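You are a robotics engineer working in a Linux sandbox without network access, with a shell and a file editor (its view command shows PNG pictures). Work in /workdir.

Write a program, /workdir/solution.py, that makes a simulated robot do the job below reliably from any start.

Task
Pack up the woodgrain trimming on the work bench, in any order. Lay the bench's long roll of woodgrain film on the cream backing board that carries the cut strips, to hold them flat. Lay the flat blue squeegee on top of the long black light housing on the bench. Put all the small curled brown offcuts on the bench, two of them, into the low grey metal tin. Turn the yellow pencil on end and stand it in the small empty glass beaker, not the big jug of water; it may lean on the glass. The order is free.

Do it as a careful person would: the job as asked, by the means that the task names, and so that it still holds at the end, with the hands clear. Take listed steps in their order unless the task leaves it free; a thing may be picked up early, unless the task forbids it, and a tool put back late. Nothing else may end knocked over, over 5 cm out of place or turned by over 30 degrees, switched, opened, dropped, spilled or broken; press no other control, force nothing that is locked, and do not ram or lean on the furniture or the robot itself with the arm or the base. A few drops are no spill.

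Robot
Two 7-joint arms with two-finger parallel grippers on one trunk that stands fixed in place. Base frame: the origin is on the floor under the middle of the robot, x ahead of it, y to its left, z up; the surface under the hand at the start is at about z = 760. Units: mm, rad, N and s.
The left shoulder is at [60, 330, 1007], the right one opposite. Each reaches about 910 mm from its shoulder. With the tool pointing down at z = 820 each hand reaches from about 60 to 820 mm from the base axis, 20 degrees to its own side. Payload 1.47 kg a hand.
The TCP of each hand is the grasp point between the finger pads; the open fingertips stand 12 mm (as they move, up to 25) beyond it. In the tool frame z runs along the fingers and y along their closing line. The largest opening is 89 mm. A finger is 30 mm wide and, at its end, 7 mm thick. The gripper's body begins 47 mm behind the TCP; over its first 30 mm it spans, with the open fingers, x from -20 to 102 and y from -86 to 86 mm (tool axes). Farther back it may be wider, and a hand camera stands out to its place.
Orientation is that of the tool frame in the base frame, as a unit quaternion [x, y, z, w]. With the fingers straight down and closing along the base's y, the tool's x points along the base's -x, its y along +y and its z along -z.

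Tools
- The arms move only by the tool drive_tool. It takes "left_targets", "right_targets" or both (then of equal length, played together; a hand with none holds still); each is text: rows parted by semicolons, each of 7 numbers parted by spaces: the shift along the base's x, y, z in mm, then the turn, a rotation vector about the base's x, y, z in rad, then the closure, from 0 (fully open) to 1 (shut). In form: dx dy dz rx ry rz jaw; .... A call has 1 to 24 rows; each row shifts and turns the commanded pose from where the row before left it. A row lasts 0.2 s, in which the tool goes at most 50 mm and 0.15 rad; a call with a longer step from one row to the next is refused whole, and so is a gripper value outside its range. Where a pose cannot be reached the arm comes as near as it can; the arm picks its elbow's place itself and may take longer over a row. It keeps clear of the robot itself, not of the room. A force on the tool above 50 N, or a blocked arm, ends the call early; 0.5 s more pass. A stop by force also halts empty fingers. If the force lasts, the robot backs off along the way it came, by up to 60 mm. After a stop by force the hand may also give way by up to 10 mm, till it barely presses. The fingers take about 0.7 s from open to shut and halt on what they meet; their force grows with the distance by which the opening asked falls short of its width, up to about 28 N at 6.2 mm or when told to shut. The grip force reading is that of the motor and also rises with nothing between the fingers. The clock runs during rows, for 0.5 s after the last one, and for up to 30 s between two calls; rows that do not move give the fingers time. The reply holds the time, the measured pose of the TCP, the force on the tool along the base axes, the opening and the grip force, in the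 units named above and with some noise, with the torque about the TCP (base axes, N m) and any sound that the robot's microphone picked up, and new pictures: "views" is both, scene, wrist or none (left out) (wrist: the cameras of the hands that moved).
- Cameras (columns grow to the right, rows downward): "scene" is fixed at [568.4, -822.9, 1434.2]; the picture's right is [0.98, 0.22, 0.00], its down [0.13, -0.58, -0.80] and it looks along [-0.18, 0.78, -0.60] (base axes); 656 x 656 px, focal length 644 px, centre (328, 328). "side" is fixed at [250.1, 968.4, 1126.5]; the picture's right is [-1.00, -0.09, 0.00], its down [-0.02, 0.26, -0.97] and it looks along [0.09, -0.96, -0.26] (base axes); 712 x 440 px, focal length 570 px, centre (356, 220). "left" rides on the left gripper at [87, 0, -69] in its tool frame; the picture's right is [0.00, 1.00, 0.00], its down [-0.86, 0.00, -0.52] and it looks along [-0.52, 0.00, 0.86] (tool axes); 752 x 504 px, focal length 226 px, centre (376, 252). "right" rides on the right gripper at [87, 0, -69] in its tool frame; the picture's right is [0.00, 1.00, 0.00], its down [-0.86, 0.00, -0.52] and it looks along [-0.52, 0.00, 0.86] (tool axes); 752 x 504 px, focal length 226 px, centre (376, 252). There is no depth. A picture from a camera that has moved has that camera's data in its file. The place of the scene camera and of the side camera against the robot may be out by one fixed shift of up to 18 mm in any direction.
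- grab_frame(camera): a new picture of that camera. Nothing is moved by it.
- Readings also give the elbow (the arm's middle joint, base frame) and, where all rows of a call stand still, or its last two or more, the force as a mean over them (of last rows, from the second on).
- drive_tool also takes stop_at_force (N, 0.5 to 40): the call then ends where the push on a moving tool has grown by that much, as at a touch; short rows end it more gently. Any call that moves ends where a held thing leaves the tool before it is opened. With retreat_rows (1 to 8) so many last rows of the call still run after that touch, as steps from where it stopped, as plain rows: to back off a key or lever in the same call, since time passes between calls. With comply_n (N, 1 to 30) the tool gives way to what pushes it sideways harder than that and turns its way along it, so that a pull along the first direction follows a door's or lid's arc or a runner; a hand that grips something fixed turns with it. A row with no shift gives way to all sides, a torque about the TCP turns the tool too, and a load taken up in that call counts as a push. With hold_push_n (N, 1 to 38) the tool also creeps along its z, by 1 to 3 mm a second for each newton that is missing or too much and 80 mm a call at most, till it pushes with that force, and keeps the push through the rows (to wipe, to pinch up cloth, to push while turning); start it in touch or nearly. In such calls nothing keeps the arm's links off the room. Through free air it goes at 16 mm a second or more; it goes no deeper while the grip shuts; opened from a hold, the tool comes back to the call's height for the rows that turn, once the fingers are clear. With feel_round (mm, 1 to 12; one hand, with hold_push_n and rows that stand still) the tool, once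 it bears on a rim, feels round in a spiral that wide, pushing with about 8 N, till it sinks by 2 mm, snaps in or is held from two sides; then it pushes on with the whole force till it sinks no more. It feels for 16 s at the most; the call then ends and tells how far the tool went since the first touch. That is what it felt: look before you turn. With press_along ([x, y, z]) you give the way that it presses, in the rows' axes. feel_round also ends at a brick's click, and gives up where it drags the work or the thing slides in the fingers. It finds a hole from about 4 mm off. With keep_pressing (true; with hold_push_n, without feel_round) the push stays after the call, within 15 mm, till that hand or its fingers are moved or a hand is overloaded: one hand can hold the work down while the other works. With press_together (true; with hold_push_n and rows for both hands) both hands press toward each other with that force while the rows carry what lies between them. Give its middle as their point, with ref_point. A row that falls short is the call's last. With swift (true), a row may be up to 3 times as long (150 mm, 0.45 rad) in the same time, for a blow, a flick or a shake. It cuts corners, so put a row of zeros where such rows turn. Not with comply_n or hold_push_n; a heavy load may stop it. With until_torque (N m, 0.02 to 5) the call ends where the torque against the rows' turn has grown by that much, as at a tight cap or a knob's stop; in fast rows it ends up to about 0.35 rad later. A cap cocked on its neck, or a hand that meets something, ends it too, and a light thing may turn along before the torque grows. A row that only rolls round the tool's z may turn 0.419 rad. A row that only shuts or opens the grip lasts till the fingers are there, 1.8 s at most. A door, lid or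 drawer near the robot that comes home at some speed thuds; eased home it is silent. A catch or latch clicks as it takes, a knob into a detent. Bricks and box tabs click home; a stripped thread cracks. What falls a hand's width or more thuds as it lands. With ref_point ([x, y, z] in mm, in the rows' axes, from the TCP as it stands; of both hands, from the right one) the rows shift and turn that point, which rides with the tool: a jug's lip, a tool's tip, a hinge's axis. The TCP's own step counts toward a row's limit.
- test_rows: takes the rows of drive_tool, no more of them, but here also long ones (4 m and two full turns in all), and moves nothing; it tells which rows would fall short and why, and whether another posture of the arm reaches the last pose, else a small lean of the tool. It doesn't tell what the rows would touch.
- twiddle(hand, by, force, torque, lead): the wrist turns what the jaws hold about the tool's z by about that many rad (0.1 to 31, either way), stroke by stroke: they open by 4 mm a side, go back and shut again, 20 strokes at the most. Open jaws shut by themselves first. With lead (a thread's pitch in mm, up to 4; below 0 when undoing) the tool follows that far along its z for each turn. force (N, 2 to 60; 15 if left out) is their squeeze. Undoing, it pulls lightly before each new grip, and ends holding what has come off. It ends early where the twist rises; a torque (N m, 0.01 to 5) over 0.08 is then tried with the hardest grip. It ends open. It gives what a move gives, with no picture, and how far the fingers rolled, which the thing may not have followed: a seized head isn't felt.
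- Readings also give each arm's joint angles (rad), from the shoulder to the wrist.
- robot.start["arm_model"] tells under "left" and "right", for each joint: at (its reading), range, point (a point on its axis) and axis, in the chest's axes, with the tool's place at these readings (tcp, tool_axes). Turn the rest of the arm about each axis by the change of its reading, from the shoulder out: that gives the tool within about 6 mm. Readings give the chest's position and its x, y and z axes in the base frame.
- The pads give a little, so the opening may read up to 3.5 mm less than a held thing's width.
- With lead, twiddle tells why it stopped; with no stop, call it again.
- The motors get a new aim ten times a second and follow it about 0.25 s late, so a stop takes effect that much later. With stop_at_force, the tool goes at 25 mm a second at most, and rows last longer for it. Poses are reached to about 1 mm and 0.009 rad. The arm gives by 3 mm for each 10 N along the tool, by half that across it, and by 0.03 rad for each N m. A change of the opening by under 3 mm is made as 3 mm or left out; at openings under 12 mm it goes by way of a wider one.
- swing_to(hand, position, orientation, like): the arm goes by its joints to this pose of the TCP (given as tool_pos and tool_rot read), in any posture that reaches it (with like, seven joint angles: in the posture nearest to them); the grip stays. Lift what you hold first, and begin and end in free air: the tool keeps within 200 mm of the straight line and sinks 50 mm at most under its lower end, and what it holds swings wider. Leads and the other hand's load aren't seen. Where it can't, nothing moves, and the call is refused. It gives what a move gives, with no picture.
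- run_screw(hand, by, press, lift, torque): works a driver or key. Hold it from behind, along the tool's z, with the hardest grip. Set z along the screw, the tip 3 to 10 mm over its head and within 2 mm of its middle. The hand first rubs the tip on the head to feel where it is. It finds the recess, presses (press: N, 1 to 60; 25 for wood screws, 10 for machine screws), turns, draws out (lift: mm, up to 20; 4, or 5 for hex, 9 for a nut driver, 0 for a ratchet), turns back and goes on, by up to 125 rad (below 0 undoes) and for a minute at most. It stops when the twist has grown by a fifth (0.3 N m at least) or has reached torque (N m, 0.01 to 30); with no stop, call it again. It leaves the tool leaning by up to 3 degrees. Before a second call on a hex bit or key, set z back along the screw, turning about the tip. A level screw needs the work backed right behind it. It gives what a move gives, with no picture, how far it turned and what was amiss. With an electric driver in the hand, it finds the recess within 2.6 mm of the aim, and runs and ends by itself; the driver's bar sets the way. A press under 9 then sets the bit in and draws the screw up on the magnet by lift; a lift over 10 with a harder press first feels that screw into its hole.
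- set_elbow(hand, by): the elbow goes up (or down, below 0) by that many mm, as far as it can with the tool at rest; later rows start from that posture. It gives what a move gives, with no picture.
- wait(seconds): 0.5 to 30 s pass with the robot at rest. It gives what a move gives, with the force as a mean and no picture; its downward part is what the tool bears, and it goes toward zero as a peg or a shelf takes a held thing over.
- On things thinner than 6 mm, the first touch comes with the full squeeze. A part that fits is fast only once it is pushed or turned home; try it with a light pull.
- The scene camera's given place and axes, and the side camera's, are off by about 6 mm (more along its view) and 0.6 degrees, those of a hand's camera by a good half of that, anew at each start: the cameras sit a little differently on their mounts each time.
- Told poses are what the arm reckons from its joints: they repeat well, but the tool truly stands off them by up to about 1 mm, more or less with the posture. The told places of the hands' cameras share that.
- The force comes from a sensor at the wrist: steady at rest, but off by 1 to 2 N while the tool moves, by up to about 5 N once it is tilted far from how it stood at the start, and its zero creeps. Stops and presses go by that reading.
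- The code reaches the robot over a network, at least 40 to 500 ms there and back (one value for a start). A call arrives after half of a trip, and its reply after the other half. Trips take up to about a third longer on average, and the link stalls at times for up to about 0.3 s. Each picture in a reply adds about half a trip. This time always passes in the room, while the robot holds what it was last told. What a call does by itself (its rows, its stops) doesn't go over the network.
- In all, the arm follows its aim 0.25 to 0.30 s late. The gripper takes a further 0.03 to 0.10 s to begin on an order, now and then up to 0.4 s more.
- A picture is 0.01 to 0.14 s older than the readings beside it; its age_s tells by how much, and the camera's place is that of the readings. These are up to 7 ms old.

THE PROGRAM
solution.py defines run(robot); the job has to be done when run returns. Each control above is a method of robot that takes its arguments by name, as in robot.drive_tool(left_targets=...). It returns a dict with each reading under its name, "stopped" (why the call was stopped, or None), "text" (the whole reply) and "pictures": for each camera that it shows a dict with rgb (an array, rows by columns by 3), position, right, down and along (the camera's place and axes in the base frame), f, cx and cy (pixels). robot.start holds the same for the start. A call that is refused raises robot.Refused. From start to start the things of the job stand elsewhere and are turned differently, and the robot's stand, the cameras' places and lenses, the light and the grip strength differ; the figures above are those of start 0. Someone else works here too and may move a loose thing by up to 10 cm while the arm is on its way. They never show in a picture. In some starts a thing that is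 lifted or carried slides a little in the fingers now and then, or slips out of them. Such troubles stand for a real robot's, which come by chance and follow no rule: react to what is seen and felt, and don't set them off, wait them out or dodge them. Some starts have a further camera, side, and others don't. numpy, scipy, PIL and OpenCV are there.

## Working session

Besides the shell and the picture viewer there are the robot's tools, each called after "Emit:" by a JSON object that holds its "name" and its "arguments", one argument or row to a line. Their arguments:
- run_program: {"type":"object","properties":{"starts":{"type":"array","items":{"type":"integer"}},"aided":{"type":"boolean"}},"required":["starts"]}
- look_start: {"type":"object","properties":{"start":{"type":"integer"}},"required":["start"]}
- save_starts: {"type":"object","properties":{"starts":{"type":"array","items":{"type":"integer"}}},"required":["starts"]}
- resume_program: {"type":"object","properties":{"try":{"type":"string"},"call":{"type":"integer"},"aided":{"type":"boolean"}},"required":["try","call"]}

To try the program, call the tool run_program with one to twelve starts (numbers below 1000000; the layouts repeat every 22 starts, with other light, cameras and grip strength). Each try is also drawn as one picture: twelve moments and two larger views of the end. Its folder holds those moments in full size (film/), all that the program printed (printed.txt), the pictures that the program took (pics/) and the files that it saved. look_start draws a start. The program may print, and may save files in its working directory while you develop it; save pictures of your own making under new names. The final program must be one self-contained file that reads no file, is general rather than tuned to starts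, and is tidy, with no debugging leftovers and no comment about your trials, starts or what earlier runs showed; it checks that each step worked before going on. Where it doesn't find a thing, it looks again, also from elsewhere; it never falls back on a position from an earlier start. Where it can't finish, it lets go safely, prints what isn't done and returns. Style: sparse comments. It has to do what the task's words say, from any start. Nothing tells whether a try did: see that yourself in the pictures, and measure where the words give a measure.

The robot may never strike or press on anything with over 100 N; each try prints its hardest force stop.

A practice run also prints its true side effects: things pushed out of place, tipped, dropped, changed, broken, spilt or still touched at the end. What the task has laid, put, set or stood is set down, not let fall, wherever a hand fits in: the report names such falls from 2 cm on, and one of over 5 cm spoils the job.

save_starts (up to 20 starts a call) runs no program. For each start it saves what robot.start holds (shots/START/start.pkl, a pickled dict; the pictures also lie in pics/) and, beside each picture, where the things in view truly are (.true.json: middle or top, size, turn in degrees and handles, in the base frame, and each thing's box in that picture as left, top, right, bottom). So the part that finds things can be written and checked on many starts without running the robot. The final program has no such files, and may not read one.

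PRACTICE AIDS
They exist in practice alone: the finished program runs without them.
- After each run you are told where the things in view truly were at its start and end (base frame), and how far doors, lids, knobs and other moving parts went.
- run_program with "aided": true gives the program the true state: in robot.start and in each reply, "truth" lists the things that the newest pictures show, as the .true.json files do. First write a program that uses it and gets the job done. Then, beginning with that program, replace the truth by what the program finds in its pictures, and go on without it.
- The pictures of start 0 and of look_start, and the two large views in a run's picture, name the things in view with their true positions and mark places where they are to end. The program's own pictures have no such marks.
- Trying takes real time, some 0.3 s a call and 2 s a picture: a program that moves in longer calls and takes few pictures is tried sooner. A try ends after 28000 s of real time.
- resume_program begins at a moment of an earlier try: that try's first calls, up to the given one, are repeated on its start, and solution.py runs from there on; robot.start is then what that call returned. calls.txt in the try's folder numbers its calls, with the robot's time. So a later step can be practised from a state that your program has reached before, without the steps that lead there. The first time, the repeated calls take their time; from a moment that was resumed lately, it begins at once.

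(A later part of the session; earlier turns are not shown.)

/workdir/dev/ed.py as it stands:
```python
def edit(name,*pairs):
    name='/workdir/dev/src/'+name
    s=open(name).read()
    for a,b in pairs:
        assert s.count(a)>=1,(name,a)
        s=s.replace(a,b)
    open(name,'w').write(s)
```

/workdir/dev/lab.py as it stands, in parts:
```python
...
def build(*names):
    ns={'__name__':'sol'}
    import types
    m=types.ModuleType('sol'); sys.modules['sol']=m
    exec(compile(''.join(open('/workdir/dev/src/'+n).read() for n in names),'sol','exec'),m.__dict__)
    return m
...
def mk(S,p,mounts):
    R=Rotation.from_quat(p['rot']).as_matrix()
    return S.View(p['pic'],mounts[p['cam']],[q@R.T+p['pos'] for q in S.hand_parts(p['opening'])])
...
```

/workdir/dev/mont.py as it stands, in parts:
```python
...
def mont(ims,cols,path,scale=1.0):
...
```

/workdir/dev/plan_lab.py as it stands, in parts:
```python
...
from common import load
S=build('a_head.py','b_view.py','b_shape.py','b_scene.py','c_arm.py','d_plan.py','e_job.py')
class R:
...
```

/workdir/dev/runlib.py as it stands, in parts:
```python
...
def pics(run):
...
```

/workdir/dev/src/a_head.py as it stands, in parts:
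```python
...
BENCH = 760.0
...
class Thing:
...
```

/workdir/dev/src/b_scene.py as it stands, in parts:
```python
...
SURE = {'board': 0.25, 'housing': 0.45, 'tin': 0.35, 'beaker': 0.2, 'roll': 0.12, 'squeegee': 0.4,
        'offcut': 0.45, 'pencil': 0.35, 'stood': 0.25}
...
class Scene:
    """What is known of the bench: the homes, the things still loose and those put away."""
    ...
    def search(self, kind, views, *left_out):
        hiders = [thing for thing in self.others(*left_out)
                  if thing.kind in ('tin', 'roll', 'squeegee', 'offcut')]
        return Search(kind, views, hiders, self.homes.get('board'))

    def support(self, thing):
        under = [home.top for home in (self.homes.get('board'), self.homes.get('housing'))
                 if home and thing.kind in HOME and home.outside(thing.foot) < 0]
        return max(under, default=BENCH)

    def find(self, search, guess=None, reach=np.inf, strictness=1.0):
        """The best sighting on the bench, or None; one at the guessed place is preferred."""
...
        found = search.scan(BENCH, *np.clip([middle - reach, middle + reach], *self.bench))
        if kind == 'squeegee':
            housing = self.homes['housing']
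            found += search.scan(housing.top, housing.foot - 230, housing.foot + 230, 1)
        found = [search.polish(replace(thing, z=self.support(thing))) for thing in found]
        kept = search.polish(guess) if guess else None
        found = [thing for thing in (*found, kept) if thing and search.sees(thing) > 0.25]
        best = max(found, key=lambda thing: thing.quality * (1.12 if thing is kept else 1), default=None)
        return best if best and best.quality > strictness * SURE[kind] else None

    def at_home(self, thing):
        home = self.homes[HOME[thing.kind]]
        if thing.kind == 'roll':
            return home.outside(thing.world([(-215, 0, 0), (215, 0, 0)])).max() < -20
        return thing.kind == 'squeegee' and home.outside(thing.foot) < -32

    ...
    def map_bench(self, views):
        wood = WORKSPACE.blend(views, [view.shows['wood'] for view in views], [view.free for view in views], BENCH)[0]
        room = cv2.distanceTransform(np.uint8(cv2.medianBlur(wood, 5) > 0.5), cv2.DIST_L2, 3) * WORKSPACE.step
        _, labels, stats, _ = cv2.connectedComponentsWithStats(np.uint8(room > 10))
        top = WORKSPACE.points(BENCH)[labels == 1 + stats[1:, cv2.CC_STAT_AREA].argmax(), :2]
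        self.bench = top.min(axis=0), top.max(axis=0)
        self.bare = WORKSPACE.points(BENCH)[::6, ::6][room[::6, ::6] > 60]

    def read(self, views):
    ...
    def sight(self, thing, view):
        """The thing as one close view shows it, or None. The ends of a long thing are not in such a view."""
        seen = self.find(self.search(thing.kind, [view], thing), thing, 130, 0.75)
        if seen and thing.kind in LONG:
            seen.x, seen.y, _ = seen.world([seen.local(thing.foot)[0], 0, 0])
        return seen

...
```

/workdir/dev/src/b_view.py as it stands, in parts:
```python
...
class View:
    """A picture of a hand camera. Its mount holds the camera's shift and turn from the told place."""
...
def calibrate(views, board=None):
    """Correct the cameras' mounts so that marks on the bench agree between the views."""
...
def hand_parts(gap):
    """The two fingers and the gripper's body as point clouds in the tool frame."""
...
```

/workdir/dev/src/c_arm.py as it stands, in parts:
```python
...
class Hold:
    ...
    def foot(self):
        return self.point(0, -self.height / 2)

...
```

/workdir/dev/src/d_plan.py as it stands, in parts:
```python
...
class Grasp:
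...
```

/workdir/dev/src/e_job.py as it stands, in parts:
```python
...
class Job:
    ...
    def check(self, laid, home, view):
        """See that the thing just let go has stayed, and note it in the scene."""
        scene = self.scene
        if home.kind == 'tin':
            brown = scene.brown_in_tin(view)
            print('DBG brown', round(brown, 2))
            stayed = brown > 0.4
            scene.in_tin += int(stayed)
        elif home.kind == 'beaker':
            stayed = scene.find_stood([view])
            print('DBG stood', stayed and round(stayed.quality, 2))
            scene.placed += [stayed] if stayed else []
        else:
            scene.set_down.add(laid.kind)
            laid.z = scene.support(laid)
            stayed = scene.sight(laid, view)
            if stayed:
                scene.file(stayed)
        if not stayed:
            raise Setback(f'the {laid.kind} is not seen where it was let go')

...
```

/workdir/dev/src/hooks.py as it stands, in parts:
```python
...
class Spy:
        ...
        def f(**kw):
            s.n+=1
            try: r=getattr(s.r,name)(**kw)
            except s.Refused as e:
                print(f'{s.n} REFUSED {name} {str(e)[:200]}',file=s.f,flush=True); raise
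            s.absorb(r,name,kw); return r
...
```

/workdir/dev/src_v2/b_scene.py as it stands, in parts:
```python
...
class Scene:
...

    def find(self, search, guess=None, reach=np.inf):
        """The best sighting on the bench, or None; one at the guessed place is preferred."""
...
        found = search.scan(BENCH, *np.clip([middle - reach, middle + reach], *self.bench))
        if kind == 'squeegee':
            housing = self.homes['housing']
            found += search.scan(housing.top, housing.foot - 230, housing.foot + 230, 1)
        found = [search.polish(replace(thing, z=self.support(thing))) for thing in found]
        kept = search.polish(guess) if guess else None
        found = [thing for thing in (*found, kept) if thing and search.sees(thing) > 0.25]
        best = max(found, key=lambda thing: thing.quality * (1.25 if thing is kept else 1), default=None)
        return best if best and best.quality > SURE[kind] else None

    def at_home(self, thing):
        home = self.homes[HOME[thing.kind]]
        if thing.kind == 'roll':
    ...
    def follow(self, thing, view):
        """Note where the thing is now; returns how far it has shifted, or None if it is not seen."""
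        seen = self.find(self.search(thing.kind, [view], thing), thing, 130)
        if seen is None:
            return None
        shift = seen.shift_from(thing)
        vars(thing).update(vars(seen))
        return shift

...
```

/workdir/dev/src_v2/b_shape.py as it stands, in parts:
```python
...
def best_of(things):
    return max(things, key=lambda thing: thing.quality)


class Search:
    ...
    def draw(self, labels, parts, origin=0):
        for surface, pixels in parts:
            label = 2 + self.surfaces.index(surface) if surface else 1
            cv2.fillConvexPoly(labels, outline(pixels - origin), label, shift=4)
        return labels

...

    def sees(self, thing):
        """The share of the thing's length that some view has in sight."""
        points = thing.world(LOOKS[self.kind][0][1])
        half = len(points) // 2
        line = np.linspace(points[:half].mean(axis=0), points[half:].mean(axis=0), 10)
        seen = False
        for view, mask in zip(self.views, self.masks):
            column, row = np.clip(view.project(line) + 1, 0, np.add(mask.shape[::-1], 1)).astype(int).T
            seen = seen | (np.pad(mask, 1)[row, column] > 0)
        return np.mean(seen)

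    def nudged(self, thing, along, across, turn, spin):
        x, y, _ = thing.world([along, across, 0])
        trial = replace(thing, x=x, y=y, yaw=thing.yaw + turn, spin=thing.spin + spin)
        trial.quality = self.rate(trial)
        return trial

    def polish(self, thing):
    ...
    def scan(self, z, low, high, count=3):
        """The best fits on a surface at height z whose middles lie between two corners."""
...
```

Emit:
{"name": "run_program", "arguments": {
  "starts": [59,23,24,25]
}}

```text
start 59: the program ran to its end; ended at 310 s after 196 calls; force stops 0; side effects: none; picture: runs/012_start59/film.png
truly, at the start (base frame, mm): roll of teak film middle [464.0, 120.0, 794.0], turned -90.0 degrees; waxed backing board middle [600.0, 70.0, 762.0], turned -90.0 degrees; felt-edged squeegee middle [440.0, 444.0, 768.0], turned 119.0 degrees; bare light housing middle [854.0, 57.0, 785.0], turned -71.0 degrees; curled offcut middle [323.0, 476.0, 768.0], turned -95.0 degrees; scrap tin middle [369.0, -321.0, 785.0], turned -154.0 degrees; curled offcut middle [407.0, -12.0, 768.0], turned 167.0 degrees; pencil middle [334.0, 92.0, 764.0], turned -21.0 degrees; lab beaker middle [334.0, -19.0, 807.0], turned 158.0 degrees; short woodgrain strip middle [568.0, 207.0, 764.0], turned -90.0 degrees; short woodgrain strip middle [568.0, -67.0, 764.0], turned -90.0 degrees; narrow woodgrain strip middle [537.0, 70.0, 764.0], turned -90.0 degrees
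truly, at the end (base frame, mm): roll of teak film middle [610.0, 69.0, 799.0], turned -90.0 degrees; waxed backing board middle [600.0, 70.0, 762.0], turned -90.0 degrees; felt-edged squeegee middle [844.0, 94.0, 817.0], turned 161.0 degrees; bare light housing middle [854.0, 57.0, 785.0], turned -71.0 degrees; curled offcut middle [367.0, -323.0, 772.0], turned -156.0 degrees; scrap tin middle [369.0, -321.0, 785.0], turned -154.0 degrees; curled offcut middle [393.0, -317.0, 772.0], turned 8.0 degrees; pencil middle [319.0, -28.0, 837.0], turned 37.0 degrees; lab beaker middle [334.0, -19.0, 807.0], turned 158.0 degrees; short woodgrain strip middle [568.0, 207.0, 764.0], turned -90.0 degrees; yellow duster middle [625.0, 476.0, 761.0], its own corners [[519.0, 576.0, 761.0], [521.0, 382.0, 762.0], [718.0, 383.0, 764.0], [717.0, 577.0, 762.0]], 100% lying open; measuring jug middle [600.0, -525.0, 832.0], turned -90.0 degrees; left bench drawer middle [437.0, 297.0, 628.0], slid to 0.0 (shut 0.0, open 320.0); narrow woodgrain strip middle [537.0, 70.0, 764.0], turned -90.0 degrees
truly, parts that move: middle bench drawer slides from 0 (shut) to 320 (open) mm: 0 at the start, 0 to 0 on the way, 0 at the end; left bench drawer slides from 0 (shut) to 320 (open) mm: 0 at the start, 0 to 0 on the way, 0 at the end; glass cleaner trigger turns from 0 (shut) to 20 (open) degrees: -0 at the start, -0 to -0 on the way, -0 at the end; right bench drawer slides from 0 (shut) to 320 (open) mm: 0 at the start, 0 to 0 on the way, 0 at the end
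Trying again: the squeegee slipped out of the fingers.
Done: the roll, the squeegee, both offcuts and the pencil are put away.

start 23: the program ran to its end; ended at 372 s after 205 calls; force stops 0; side effects: none; picture: runs/012_start23/film.png
truly, at the start (base frame, mm): roll of teak film middle [414.0, 120.0, 794.0], turned -90.0 degrees; waxed backing board middle [550.0, 70.0, 762.0], turned -90.0 degrees; felt-edged squeegee middle [274.0, 351.0, 768.0], turned 81.0 degrees; bare light housing middle [791.0, 30.0, 785.0], turned 109.0 degrees; curled offcut middle [340.0, 118.0, 768.0], turned 92.0 degrees; scrap tin middle [273.0, -270.0, 785.0], turned 11.0 degrees; curled offcut middle [264.0, 145.0, 768.0], turned -71.0 degrees; pencil middle [322.0, -7.0, 764.0], turned -124.0 degrees; lab beaker middle [408.0, -281.0, 807.0], turned -103.0 degrees; narrow woodgrain strip middle [487.0, 70.0, 764.0], turned -90.0 degrees; short woodgrain strip middle [518.0, 207.0, 764.0], turned -90.0 degrees; short woodgrain strip middle [518.0, -67.0, 764.0], turned -90.0 degrees; long woodgrain strip middle [552.0, 70.0, 764.0], turned -90.0 degrees; wide woodgrain strip middle [598.0, 70.0, 764.0], turned -90.0 degrees
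truly, at the end (base frame, mm): roll of teak film middle [547.0, 68.0, 800.0], turned -90.0 degrees; waxed backing board middle [550.0, 70.0, 762.0], turned -90.0 degrees; felt-edged squeegee middle [789.0, 28.0, 817.0], turned 19.0 degrees; bare light housing middle [791.0, 30.0, 785.0], turned 109.0 degrees; curled offcut middle [274.0, -273.0, 772.0], turned 50.0 degrees; scrap tin middle [273.0, -270.0, 785.0], turned 11.0 degrees; curled offcut middle [286.0, -250.0, 773.0], turned -128.0 degrees; pencil middle [399.0, -298.0, 839.0], turned -114.0 degrees; lab beaker middle [408.0, -281.0, 807.0], turned -103.0 degrees; short woodgrain strip middle [518.0, -67.0, 764.0], turned -90.0 degrees; teaspoon middle [550.0, -390.0, 767.0], turned -12.0 degrees; measuring jug middle [550.0, -525.0, 832.0], turned -90.0 degrees; narrow woodgrain strip middle [487.0, 70.0, 764.0], turned -90.0 degrees
truly, parts that move: kitchen scale tare button slides from 0 (shut) to 2 (open) mm: -0 at the start, -0 to -0 on the way, -0 at the end
Trying again: the beaker is not where it was.
Done: the roll, the squeegee, both offcuts and the pencil are put away.

start 24: the program ran to its end; ended at 487 s after 282 calls; force stops 0; side effects: none; picture: runs/012_start24/film.png
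truly, at the start (base frame, mm): roll of teak film middle [414.0, 120.0, 794.0], turned -90.0 degrees; waxed backing board middle [550.0, 70.0, 762.0], turned -90.0 degrees; felt-edged squeegee middle [412.0, 527.0, 768.0], turned -10.0 degrees; bare light housing middle [819.0, 29.0, 785.0], turned 71.0 degrees; curled offcut middle [370.0, 383.0, 768.0], turned 21.0 degrees; scrap tin middle [389.0, -364.0, 785.0], turned -56.0 degrees; curled offcut middle [283.0, 262.0, 768.0], turned -56.0 degrees; pencil middle [325.0, -43.0, 764.0], turned 56.0 degrees; lab beaker middle [242.0, -252.0, 807.0], turned 28.0 degrees; short woodgrain strip middle [518.0, 207.0, 764.0], turned -90.0 degrees; yellow duster middle [575.0, 476.0, 761.0], its own corners [[469.0, 576.0, 761.0], [471.0, 382.0, 762.0], [668.0, 383.0, 764.0], [667.0, 577.0, 762.0]], 100% lying open; narrow woodgrain strip middle [487.0, 70.0, 764.0], turned -90.0 degrees; short woodgrain strip middle [518.0, -67.0, 764.0], turned -90.0 degrees; long woodgrain strip middle [552.0, 70.0, 764.0], turned -90.0 degrees; wide woodgrain strip middle [598.0, 70.0, 764.0], turned -90.0 degrees; sponge middle [730.0, 400.0, 776.0]
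truly, at the end (base frame, mm): roll of teak film middle [558.0, 71.0, 799.0], turned -90.0 degrees; waxed backing board middle [550.0, 70.0, 762.0], turned -90.0 degrees; felt-edged squeegee middle [820.0, 28.0, 817.0], turned -18.0 degrees; bare light housing middle [819.0, 29.0, 785.0], turned 71.0 degrees; curled offcut middle [392.0, -355.0, 772.0], turned -6.0 degrees; scrap tin middle [389.0, -364.0, 785.0], turned -56.0 degrees; curled offcut middle [411.0, -367.0, 772.0], turned 178.0 degrees; pencil middle [227.0, -259.0, 837.0], turned 34.0 degrees; lab beaker middle [242.0, -252.0, 807.0], turned 28.0 degrees; short woodgrain strip middle [518.0, -67.0, 764.0], turned -90.0 degrees; teaspoon middle [550.0, -390.0, 767.0], turned -12.0 degrees; measuring jug middle [550.0, -525.0, 832.0], turned -90.0 degrees; narrow woodgrain strip middle [487.0, 70.0, 764.0], turned -90.0 degrees
truly, parts that move: left bench drawer slides from 0 (shut) to 320 (open) mm: 0 at the start, 0 to 0 on the way, 0 at the end; glass cleaner trigger turns from 0 (shut) to 20 (open) degrees: -0 at the start, -0 to -0 on the way, -0 at the end
Trying again: the squeegee slipped out of the fingers.
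Trying again: the offcut has been moved.
Trying again: the offcut has been moved.
Trying again: the offcut slipped out of the fingers.
Trying again: the offcut slipped out of the fingers.
Done: the roll, the squeegee, both offcuts and the pencil are put away.

start 25: the program ran to its end; ended at 402 s after 238 calls; force stops 0; side effects: none; picture: runs/012_start25/film.png
truly, at the start (base frame, mm): roll of teak film middle [400.0, 286.0, 794.0], turned 90.0 degrees; waxed backing board middle [550.0, 70.0, 762.0], turned -90.0 degrees; felt-edged squeegee middle [251.0, 218.0, 768.0], turned 1.0 degrees; bare light housing middle [734.0, 99.0, 785.0], turned -90.0 degrees; curled offcut middle [315.0, 71.0, 768.0], turned 63.0 degrees; scrap tin middle [403.0, -351.0, 785.0], turned 93.0 degrees; curled offcut middle [258.0, 109.0, 768.0], turned 126.0 degrees; pencil middle [424.0, -41.0, 764.0], turned -80.0 degrees; lab beaker middle [261.0, -275.0, 807.0], turned -51.0 degrees; short woodgrain strip middle [518.0, -67.0, 764.0], turned -90.0 degrees; short woodgrain strip middle [518.0, 207.0, 764.0], turned -90.0 degrees; narrow woodgrain strip middle [487.0, 70.0, 764.0], turned -90.0 degrees; long woodgrain strip middle [552.0, 70.0, 764.0], turned -90.0 degrees; wide woodgrain strip middle [598.0, 70.0, 764.0], turned -90.0 degrees
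truly, at the end (base frame, mm): roll of teak film middle [542.0, 67.0, 799.0], turned 90.0 degrees; waxed backing board middle [550.0, 70.0, 762.0], turned -90.0 degrees; felt-edged squeegee middle [735.0, 102.0, 817.0], turned 33.0 degrees; bare light housing middle [735.0, 99.0, 785.0], turned -90.0 degrees; curled offcut middle [405.0, -350.0, 772.0], turned 55.0 degrees; scrap tin middle [403.0, -351.0, 785.0], turned 93.0 degrees; curled offcut middle [391.0, -359.0, 781.0], turned 136.0 degrees; pencil middle [256.0, -292.0, 838.0], turned -111.0 degrees; lab beaker middle [261.0, -275.0, 807.0], turned -51.0 degrees; short woodgrain strip middle [518.0, 207.0, 764.0], turned -90.0 degrees; yellow duster middle [575.0, 476.0, 761.0], its own corners [[469.0, 576.0, 761.0], [471.0, 382.0, 762.0], [668.0, 383.0, 764.0], [667.0, 577.0, 762.0]], 100% lying open; measuring jug middle [550.0, -525.0, 832.0], turned -90.0 degrees; kitchen scale tare button middle [504.0, -825.0, 779.0], slid to -0.0 (shut 0.0, open 2.0); narrow woodgrain strip middle [487.0, 70.0, 764.0], turned -90.0 degrees; kitchen scale middle [590.0, -770.0, 769.0], turned -90.0 degrees
truly, parts that move: kitchen scale tare button slides from 0 (shut) to 2 (open) mm: -0 at the start, -0 to -0 on the way, -0 at the end
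Trying again: the pencil slipped out of the fingers.
Trying again: the beaker is not where it was.
Done: the roll, the squeegee, both offcuts and the pencil are put away.
```

```bash
cd /workdir/runs && for s in 59 23 25; do echo == $s; grep -E "^#" 012_start$s/trace.txt | grep -E "beaker|brown|height|torque|stood|Try" | sed 's/# DBG //' | tr '\n' ';' | cut -c1-900; echo; grep -B1 "sight beaker" 012_start$s/trace.txt | grep -o "pic[0-9]*"; done; echo == 24;  grep -E "^#|STOP" 012_start24/trace.txt | sed -E 's/# DBG //; s/ q\[[^]]*\]//; s/ F\[[^]]*\] T\[[^]]*\]//' | cut -c1-230
```

```text
== 59
# Trying again: the squeegee slipped out of the fingers.;height squeegee 0.5;torque [-0.01  0.02  0.  ] [ 0.1 -0.1 -4. ];height roll 0.3;height offcut 0.4;brown 0.7;height offcut 20.8;brown 1.62;height pencil -0.3;sight beaker (334,-18,0 q42) shift 0.0;stood 0.8;

pic41
== 23
height squeegee -1.1;torque [0.02 0.01 0.01] [ 0.5 -0.2 -3.9];height roll 2.4;height offcut 0.5;brown 0.73;height offcut 17.2;brown 2.18;height pencil 5.5;sight beaker None;# Trying again: the beaker is not where it was.;height pencil 2.8;stood 0.87;

pic32
== 25
height squeegee -1.2;torque [ 0.04  0.03 -0.  ] [-0.6  0.2 -3.8];height roll 0.8;height offcut 0.4;brown 0.79;height offcut 16.6;brown 1.57;# Trying again: the pencil slipped out of the fingers.;height pencil 4.4;sight beaker None;# Trying again: the beaker is not where it was.;height pencil 3.6;stood 0.85;

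pic41
== 24
read bo(551,69,270 q67) ho(820,29,71 q78) ti(390,-364,0 q91) be(244,-252,0 q50) sq(414,532,170 q90) ro(410,120,270 q59) pe(328,-40,56 q79) of(371,382,109 q80) of(284,262,33 q74)
sight squeegee (415,529,170 q94) shift 2.8
sight squeegee (414,532,170 q92) shift 2.8
sight squeegee (414,532,170 q91) shift 0.0
31 59.2 drive_tool left [513.8, 406.2, 827.5] h-12 t35 o61.9 STOP stopped in row 7 (left hand): the held thing left the tool; the commanded pose is now the measured one
# Trying again: the squeegee slipped out of the fingers.
read bo(550,70,270 q69) ho(820,29,71 q77) ti(389,-364,0 q92) be(244,-252,0 q53) sq(493,424,165 q79) ro(410,118,270 q59) pe(327,-42,56 q80) of(370,383,112 q77) of(284,262,30 q72)
sight squeegee (494,424,165 q93) shift 1.0
sight squeegee (492,426,165 q94) shift 2.2
sight squeegee (493,425,165 q91) shift 1.0
sight housing (819,29,71 q66) shift 1.0
66 125.9 drive_tool left [817.8, 29.1, 833.0] h-18 t35 o70.5 STOP stopped in row 15 (left hand): the force on the tool changed by as much as was asked; the commanded pose now lies on the row's line, as far along as t
height squeegee -1.6
sight squeegee (823,33,-17 q93) shift 6.4
sight roll (408,118,270 q56) shift 2.2
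sight roll (408,118,271 q71) shift 0.9
sight roll (408,118,270 q62) shift 0.5
torque [ 0.04  0.09 -0.  ] [ 0.1  0.3 -3.5]
89 162.3 drive_tool left [550.2, 69.3, 797.5] h-90 t-0 o43.7 STOP stopped in row 17 (left hand): the force on the tool changed by as much as was asked; the commanded pose now lies on the row's line, as far along as t
height roll 1.8
sight roll (554,70,-90 q35) shift 4.3
sight offcut (371,382,112 q81) shift 1.4
sight offcut (369,383,112 q82) shift 2.2
sight offcut (468,478,90 q34) shift 143.5
# Trying again: the offcut has been moved.
sight offcut (407,445,109 q81) shift 75.0
# Trying again: the offcut has been moved.
sight offcut (406,444,109 q79) shift 1.0
sight offcut (405,444,109 q82) shift 1.0
sight offcut (405,444,109 q75) shift 0.0
127 213.2 drive_tool left [373.1, -63.7, 843.5] h-67 t15 o14.0 STOP stopped in row 21 (left hand): the held thing left the tool; the commanded pose is now the measured one
# Trying again: the offcut slipped out of the fingers.
read bo(550,70,270 q65) ho(820,29,71 q65) ti(390,-364,0 q91) be(244,-252,0 q51) pe(329,-39,56 q78) of(254,220,112 q72) of(284,263,37 q71) SQ(819,34,-17 q91) RO(553,70,-90 q25)
sight offcut (255,220,112 q79) shift 1.4
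sight offcut (255,221,116 q85) shift 2.0
sight offcut (255,221,116 q79) shift 0.0
sight tin (388,-363,0 q96) shift 2.2
168 294.3 drive_tool right [390.5, -363.5, 790.7] h84 t-0 o16.1 STOP stopped in row 22 (right hand): the held thing left the tool; the commanded pose is now the measured one
height offcut 0.4
sight tin (389,-363,0 q84) shift 1.4
brown 0.88
sight offcut (284,262,37 q80) shift 1.0
sight offcut (284,262,33 q77) shift 1.0
sight offcut (281,260,33 q70) shift 4.0
192 325.9 drive_tool right [342.3, 45.0, 827.8] h30 t0 o14.0 STOP stopped in row 10 (right hand): the held thing left the tool; the commanded pose is now the measured one
# Trying again: the offcut slipped out of the fingers.
read bo(550,70,270 q65) ho(820,30,71 q65) ti(390,-364,0 q83) be(244,-252,0 q54) pe(329,-38,56 q79) of(450,33,146 q79) SQ(820,34,-17 q91) RO(553,70,-90 q26)
sight offcut (451,33,149 q82) shift 2.0
sight offcut (449,33,146 q82) shift 2.5
sight offcut (448,33,146 q77) shift 1.0
sight tin (389,-363,0 q85) shift 1.4
233 409.7 drive_tool right [391.0, -364.1, 811.1] h84 t0 o16.9 STOP stopped in row 17 (right hand): the force on the tool changed by as much as was asked; the commanded pose now lies on the row's line, as far along as 
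height offcut 20.8
sight tin (389,-363,0 q74) shift 1.4
brown 1.98
sight pencil (330,-38,56 q76) shift 1.0
sight pencil (330,-38,56 q86) shift 0.0
sight pencil (328,-39,56 q87) shift 2.9
height pencil 0.2
sight beaker (244,-252,0 q51) shift 0.0
stood 0.81
read bo(550,70,270 q66) ho(820,29,71 q65) ti(390,-364,0 q65) be(244,-252,0 q50) SQ(820,34,-17 q91) RO(553,70,-90 q25) ST(240,-253,208 q65)
# Done: the roll, the squeegee, both offcuts and the pencil are put away.
```

```bash
cd /workdir/dev && cat > t13.py <<'E'
from lab import *
S=build('a_head.py','b_view.py','b_shape.py','b_scene.py','c_arm.py','d_plan.py')
ims=[]
for r,i,b in (('12_23',32,(408,-281)),('12_25',41,(261,-275)),('12_59',41,(334,-19))):
    P=pics(r); mounts={'left':np.zeros(6),'right':np.zeros(6)}
    V=[mk(S,P[k],mounts) for k in range(2,10)]; sc=S.Scene(); S.calibrate(V); sc.map_bench(V)
    p=P[i]; R=Rotation.from_quat(p['rot']).as_matrix()
    class A:
        name='r'
        def unwound(s,p): return np.array(p,float)
    hold=S.Grasp(A(),S.Thing('pencil',300,0),0,32,52,20).hold
    v=S.View(p['pic'],mounts[p['cam']],[q@R.T+p['pos'] for q in S.hand_parts(p['opening'])+[hold.corners]])
    t=S.Thing('beaker',*b); se=sc.search('beaker',[v]); f=se.polish(t); print(r,f.x-t.x,f.y-t.y,f.quality,se.sees(f))
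    ims+=[draw(S,v,[t])[60:360,176:576],np.uint8(255*v.shows['rim']*(0.4+0.6*v.free)+60*(1-v.free))[60:360,176:576]]
mont([ims[k] for k in (0,2,4,1,3,5)],3,'m0.jpg',1.2)
E
python t13.py
```

```text
12_23 -1.0 -4.0 0.5374212182373336 0.1
12_25 1.0 -3.0 0.39575589999544947 0.2
12_59 -2.0 0.0 0.4309234639063933 0.5
```

View /workdir/dev/m0.jpg

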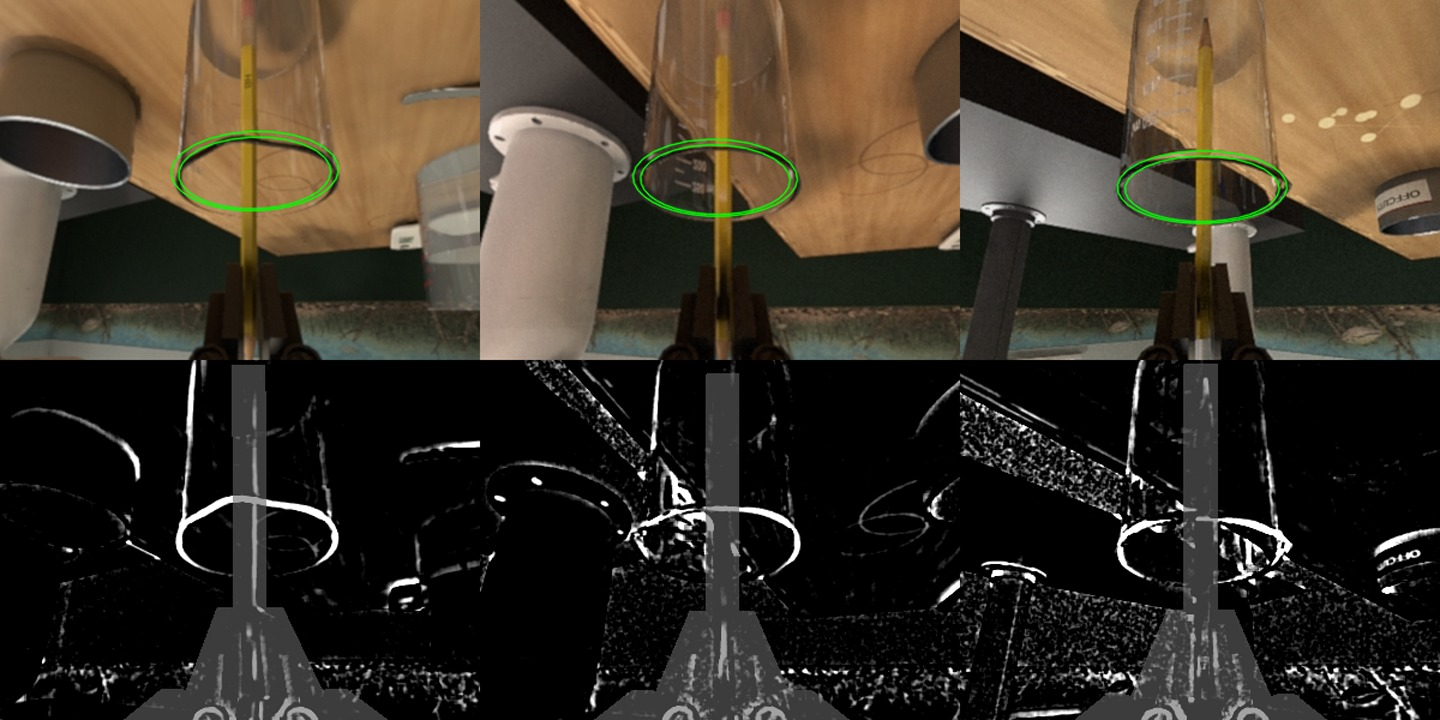

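```bash
cd /workdir/dev && python - <<'E'
from ed import edit
s=open('src/b_shape.py').read()
a=s.index('    def sees(self'); b=s.index('    def nudged(self')
open('src/b_shape.py','w').write(s[:a]+s[b:])
s=open('src/b_scene.py').read()
a=s.index('    def find(self'); b=s.index('    def at_home(self')
s=s[:a]+'''    def find(self, search, guess=None, reach=np.inf):
        """The best sighting on the bench, or None; one at the guessed place needs less proof."""
        kind, middle = search.kind, guess.foot[:2] if guess else np.zeros(2)
        found = search.scan(BENCH, *np.clip([middle - reach, middle + reach], *self.bench))
        if kind == 'squeegee':
            housing = self.homes['housing']
            found += search.scan(housing.top, housing.foot - 230, housing.foot + 230, 1)
        best = best_of(search.polish(replace(thing, z=self.support(thing))) for thing in found)
        if guess:
            kept = search.polish(guess)
            if kept.quality > max(0.75 * SURE[kind], 0.9 * best.quality):
                return kept
        return best if best.quality > SURE[kind] else None

'''+s[b:]
open('src/b_scene.py','w').write(s)
edit('b_scene.py',("thing, 130, 0.75)","thing, 130)"))
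edit('e_job.py',("stayed = brown > 0.4","stayed = brown > 0.35"))
E
(python t6.py 8_2 8_17 9_0 9_1 9_4 9_6 9_7 9_9 9_10 9_11 > /tmp/a.txt 2>&1 & python t6.py 9_12 9_14 10_14 10_3 10_15 10_16 10_18 10_20 10_21 > /tmp/b.txt 2>&1; wait); cat /tmp/a.txt /tmp/b.txt | sed -E 's/ \|(bo|ho|ti|be|sq|pe|of) -?[0-9],-?[0-4],-?[0-9] q[4-9][0-9]//g'
```

```text
8_2 #2 14s |ro 3,0,0 q58
8_2 #38 9s |SQ -2,3,-1 q92 |RO 1,3,-0 q31 |STOOD q0.68 homes 58 66 64 50
8_17 #2 13s |ro -2,1,-0 q56
8_17 #38 9s |SQ 2,5,1 q90 |RO -0,10,0 q31 |STOOD q0.79 homes 61 82 69 44
9_0 #2 12s |ro 2,-0,0 q72
9_0 #41 10s |SQ -2,5,0 q94 |RO -1,1,-0 q23 |STOOD q0.85 homes 66 82 59 55
9_1 #2 14s |ro -0,-0,0 q48
9_1 #41 9s |SQ -2,4,-3 q91 |RO 1,3,-0 q23 |STOOD q0.83 homes 56 79 68 55
9_4 #2 12s |sq -2,6,1 q89 |ro 2,-1,0 q45
9_4 #41 10s |SQ -2,5,-0 q92 |RO 15,10,0 q25 |STOOD q0.81 homes 58 81 56 42
9_6 #2 13s |sq -1,5,-2 q83 |ro -0,-1,0 q53
9_6 #38 10s |SQ -1,4,1 q91 |RO -0,6,-0 q33 |STOOD q0.86 homes 54 81 73 56
9_7 #2 12s |ro -1,0,0 q57
9_7 #38 9s |SQ -2,5,-0 q93 |RO 1,-2,0 q28 |STOOD q0.77 homes 65 60 53 53
9_9 #2 13s |ro 2,0,0 q59
9_9 #38 10s |SQ -3,5,-0 q93 |RO -2,-0,1 q26 |STOOD q0.68 homes 66 79 69 51
9_10 #2 13s |sq -0,5,0 q88 |ro -0,0,0 q61
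9_10 #23 11s |SQ -0,4,0 q92 |RO -1,4,1 q29 homes 56 82 94 59
9_10 #47 10s |SQ -0,3,0 q92 |RO -1,4,1 q29 |STOOD q0.77 homes 57 82 69 55
9_11 #2 13s |ro -1,-0,0 q58
9_11 #41 10s |SQ -0,5,-0 q95 |RO 1,4,-0 q23 |STOOD q0.79 homes 60 81 63 58
9_12 #2 14s |ro -2,2,0 q66 |pe 10,-2,1 q68
9_12 #38 9s |SQ -2,4,0 q93 |RO -1,16,0 q15 |STOOD q0.72 homes 66 83 51 47
9_14 #2 13s |sq -0,6,1 q87 |ro 1,1,0 q57
9_14 #29 11s |SQ -2,3,1 q92 |RO 0,4,0 q27 homes 59 78 82 57
9_14 #44 10s |SQ -2,3,-1 q92 |RO 0,4,0 q27 homes 59 77 79 58
9_14 #56 10s |SQ -2,3,-1 q92 |RO 1,4,0 q27 |STOOD q0.85 homes 59 77 78 55
10_14 #2 15s |ho -23,-0,-0 q78 |sq -0,6,1 q87 |ro -0,1,0 q57
10_14 #11 11s |ho -21,2,-0 q79 |ro -0,1,0 q58 homes 71 79 93 57
10_14 #50 10s |SQ -1,3,-1 q94 |RO 0,5,0 q20 |STOOD q0.83 homes 60 76 73 58
10_3 #2 13s |sq -1,5,-1 q88 |ro -0,-1,0 q69
10_3 #17 11s |ro -0,4,0 q68 |SQ -2,5,1 q93 homes 81 80 93 58
10_3 #47 9s |SQ -2,5,-1 q92 |RO -0,6,0 q27 |STOOD q0.85 homes 69 81 47 55
10_15 #2 13s |ro -0,-5,0 q50
10_15 #23 11s |SQ 3,5,1 q90 |RO -15,7,-0 q31 homes 60 74 93 39
10_16 #2 15s |ro 1,-1,-1 q69
10_16 #17 11s |ro 3,33,-3 q43 |SQ 2,3,2 q95 homes 69 82 93 54
10_16 #47 9s |ro 285,-79,-3 q15 |of 623,255,-50 q47 |SQ 2,3,0 q94 |STOOD q0.82 homes 69 81 69 55
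10_18 #2 13s |ro -0,-2,0 q56
10_18 #38 10s |SQ -2,4,-0 q92 |RO 2,2,0 q26 |STOOD q0.83 homes 54 66 57 47
10_20 #2 14s |ro -0,0,0 q60
10_20 #41 10s |SQ -0,6,1 q90 |RO 2,3,0 q30 |STOOD q0.75 homes 58 81 50 57
10_21 #2 11s |ro -0,-0,0 q56
10_21 #38 9s |SQ 2,4,0 q93 |RO 2,8,0 q31 |STOOD q0.79 homes 59 76 58 58
```

```bash
cd /workdir/runs && grep -nE "^(12[4-9]|13[0-6]|19[0-9]) " 012_start24/trace.txt | sed -E 's/ q\[[^]]*\]//; s/ T\[[^]]*\]//; s/; the comm.*//' | cut -c1-170; sed -n '125,131p;190,195p' 012_start24/calls.txt | cut -c1-120; for r in 009_start10 009_start14; do grep -A3 -E "STOP.*left the tool" $r/trace.txt | sed -E 's/ q\[[^]]*\]//; s/ F\[[^]]*\] T\[[^]]*\]//; s/STOP.*measured one/STOP/' | grep offcut | cut -c1-200; done
cat > /workdir/solution.py <<'E'
import numpy as np
from scipy.spatial.transform import Rotation
def run(robot):
    s=robot.start
    h='left' if s['left_tool_pos'][2]<900 else 'right'
    def show(tag,r):
        print(tag,r['time_s'],s[h+'_tool_pos'] if h+'_tool_pos' not in r else r[h+'_tool_pos'],[(t['centre'],t['yaw'],t['tilt']) for t in r.get('truth',[]) if 'offcut' in t['name']])
    show('start',s)
    for k in range(3):
        show('look',robot.grab_frame(camera=h)); robot.wait(seconds=0.5)
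    show('scene',robot.grab_frame(camera='scene'))
E
```

```text
152:124 206.8 drive_tool left [405.5, 443.7, 785.8] h-71 t-0 o16.4 F[0.1, 0.3, 0.7]
153:125 208.3 drive_tool left [405.2, 443.4, 814.4] h-71 t0 o16.4 F[0.3, 0.5, 0.4]
154:126 208.3 test_rows left every row is in reach
155:127 213.2 drive_tool left [373.1, -63.7, 843.5] h-67 t15 o14.0 F[0.3, 0.7, 0.7] STOP stopped in row 21 (left hand): the held thing left the tool
157:128 218.2 drive_tool left [403.9, 444.9, 843.8] h-71 t0 o14.0 F[0.1, 0.4, 0.3]
158:129 222.8 drive_tool left [406.7, 443.0, 785.4] h-71 t-0 o14.0 F[0.3, 0.3, 0.6]
159:130 223.7 drive_tool left [406.7, 442.9, 785.4] h-71 t-0 o23.9 F[0.5, 0.4, 0.6]
160:131 224.9 wait 
161:132 226.6 drive_tool left [405.9, 442.5, 855.4] h-71 t-0 o23.9 F[0.5, 0.4, 0.5]
162:133 227.7 drive_tool left [405.9, 442.9, 900.6] h-71 t-0 o23.9 F[0.4, 0.0, 0.4]
163:134 229.0 drive_tool left [406.6, 442.3, 1019.6] h-71 t-0 o23.9 F[0.1, 0.4, 0.3]
164:135 230.4 drive_tool left [406.6, 442.3, 1019.4] h-71 t-0 o88.9 F[0.1, 0.3, 0.5]
165:136 232.3 swing_to left [330.4, 289.9, 1039.6] h-170 t-0 o88.9 F[0.5, 0.2, 0.4]
230:190 323.2 drive_tool right [281.0, 260.4, 815.3] h33 t-0 o16.4 F[0.2, 1.2, 0.3]
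231:191 323.2 test_rows right every row is in reach
232:192 325.9 drive_tool right [342.3, 45.0, 827.8] h30 t0 o14.0 F[-0.1, 1.3, 0.0] STOP stopped in row 10 (right hand): the held thing left the tool
234:193 328.4 drive_tool right [282.1, 259.7, 827.3] h33 t-0 o14.0 F[0.2, 1.2, 0.3]
235:194 331.9 drive_tool right [280.2, 260.4, 786.7] h33 t0 o14.0 F[0.4, 1.4, 0.4]
236:195 333.0 drive_tool right [280.1, 260.0, 787.7] h33 t0 o23.9 F[0.3, 1.1, 0.3]
237:196 334.1 wait 
238:197 336.0 drive_tool right [280.1, 259.9, 856.9] h33 t0 o23.9 F[0.3, 1.2, 0.2]
239:198 337.1 drive_tool right [279.8, 259.6, 899.7] h33 t-0 o23.9 F[0.2, 1.2, -0.1]
240:199 339.3 drive_tool right [273.2, 239.8, 1019.9] h33 t0 o23.9 F[0.4, 1.2, 0.3]
125 208.3 s drive_tool
126 208.5 s test_rows
127 213.2 s drive_tool
128 218.2 s drive_tool
129 222.8 s drive_tool
130 223.7 s drive_tool
131 224.9 s wait
190 323.2 s drive_tool
191 323.4 s test_rows
192 325.9 s drive_tool
193 328.4 s drive_tool
194 331.9 s drive_tool
195 333.0 s drive_tool
88 135.3 drive_tool left [361.7, -81.3, 839.5] h-124 t-0 o8.5 STOP | offcut [362.0, -22.0, 768.0] y50.0 t84 rel[-49, 33, 72]
# the offcut slipped out of the fingers
89 136.9 drive_tool left [360.9, -81.4, 840.0] h-124 t0 o18.5 | offcut [358.0, -26.0, 768.0] y50.0 t66 rel[-44, 33, 72]
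101 151.2 drive_tool right [372.7, -102.2, 847.4] h78 t1 o8.0 STOP | offcut [372.0, -106.0, 873.0] y164.0 t109 rel[-4, 0, -26]
# the offcut slipped out of the fingers
102 152.7 drive_tool right [372.7, -102.2, 847.4] h78 t0 o18.0 heard: thud | offcut [257.0, -59.0, 768.0] y148.0 t148
```

Emit:
{"name": "resume_program", "arguments": {
  "try": "012_start24",
  "call": 127,
  "aided": true
}}

```text
start 24: the program crashed; ended at 214 s after 1 calls; force stops 0; side effects: none; picture: runs/013_start24/film.png
truly, at the start (base frame, mm): roll of teak film middle [414.0, 120.0, 794.0], turned -90.0 degrees; waxed backing board middle [550.0, 70.0, 762.0], turned -90.0 degrees; felt-edged squeegee middle [412.0, 527.0, 768.0], turned -10.0 degrees; bare light housing middle [819.0, 29.0, 785.0], turned 71.0 degrees; curled offcut middle [370.0, 383.0, 768.0], turned 21.0 degrees; scrap tin middle [389.0, -364.0, 785.0], turned -56.0 degrees; curled offcut middle [283.0, 262.0, 768.0], turned -56.0 degrees; pencil middle [325.0, -43.0, 764.0], turned 56.0 degrees; lab beaker middle [242.0, -252.0, 807.0], turned 28.0 degrees; short woodgrain strip middle [518.0, 207.0, 764.0], turned -90.0 degrees; yellow duster middle [575.0, 476.0, 761.0], its own corners [[469.0, 576.0, 761.0], [471.0, 382.0, 762.0], [668.0, 383.0, 764.0], [667.0, 577.0, 762.0]], 100% lying open; narrow woodgrain strip middle [487.0, 70.0, 764.0], turned -90.0 degrees; short woodgrain strip middle [518.0, -67.0, 764.0], turned -90.0 degrees; long woodgrain strip middle [552.0, 70.0, 764.0], turned -90.0 degrees; wide woodgrain strip middle [598.0, 70.0, 764.0], turned -90.0 degrees; sponge middle [730.0, 400.0, 776.0]
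truly, at the end (base frame, mm): roll of teak film middle [558.0, 71.0, 799.0], turned -90.0 degrees; waxed backing board middle [550.0, 70.0, 762.0], turned -90.0 degrees; felt-edged squeegee middle [820.0, 28.0, 817.0], turned -18.0 degrees; bare light housing middle [819.0, 29.0, 785.0], turned 71.0 degrees; curled offcut middle [253.0, 220.0, 768.0], turned 25.0 degrees; scrap tin middle [389.0, -364.0, 785.0], turned -56.0 degrees; curled offcut middle [283.0, 262.0, 768.0], turned -56.0 degrees; pencil middle [325.0, -43.0, 764.0], turned 56.0 degrees; lab beaker middle [242.0, -252.0, 807.0], turned 28.0 degrees; short woodgrain strip middle [518.0, -67.0, 764.0], turned -90.0 degrees; narrow woodgrain strip middle [487.0, 70.0, 764.0], turned -90.0 degrees; long woodgrain strip middle [552.0, 70.0, 764.0], turned -90.0 degrees; wide woodgrain strip middle [598.0, 70.0, 764.0], turned -90.0 degrees; short woodgrain strip middle [518.0, 207.0, 764.0], turned -90.0 degrees; measuring jug middle [550.0, -525.0, 832.0], turned -90.0 degrees; teaspoon middle [550.0, -390.0, 767.0], turned -12.0 degrees
truly, parts that move: kitchen scale tare button slides from 0 (shut) to 2 (open) mm: -0 at the start, -0 to -0 on the way, -0 at the end; left bench drawer slides from 0 (shut) to 320 (open) mm: 0 at the start, 0 to 0 on the way, 0 at the end; glass cleaner trigger turns from 0 (shut) to 20 (open) degrees: -0 at the start, -0 to -0 on the way, -0 at the end
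start 213.2 [373.2, -63.4, 843.5] [([251.0, 219.0, 770.0], 25.0, 177), ([283.0, 262.0, 768.0], -56.0, 0)]
Traceback (most recent call last):
  File "solution.py", line 10, in run
    show('look',robot.grab_frame(camera=h)); robot.wait(seconds=0.5)
    ~~~~^^^^^^^^^^^^^^^^^^^^^^^^^^^^^^^^^^^
  File "solution.py", line 7, in show
    print(tag,r['time_s'],s[h+'_tool_pos'] if h+'_tool_pos' not in r else r[h+'_tool_pos'],[(t['centre'],t['yaw'],t['tilt']) for t in r.get('truth',[]) if 'offcut' in t['name']])
              ~^^^^^^^^^^
KeyError: 'time_s'
```

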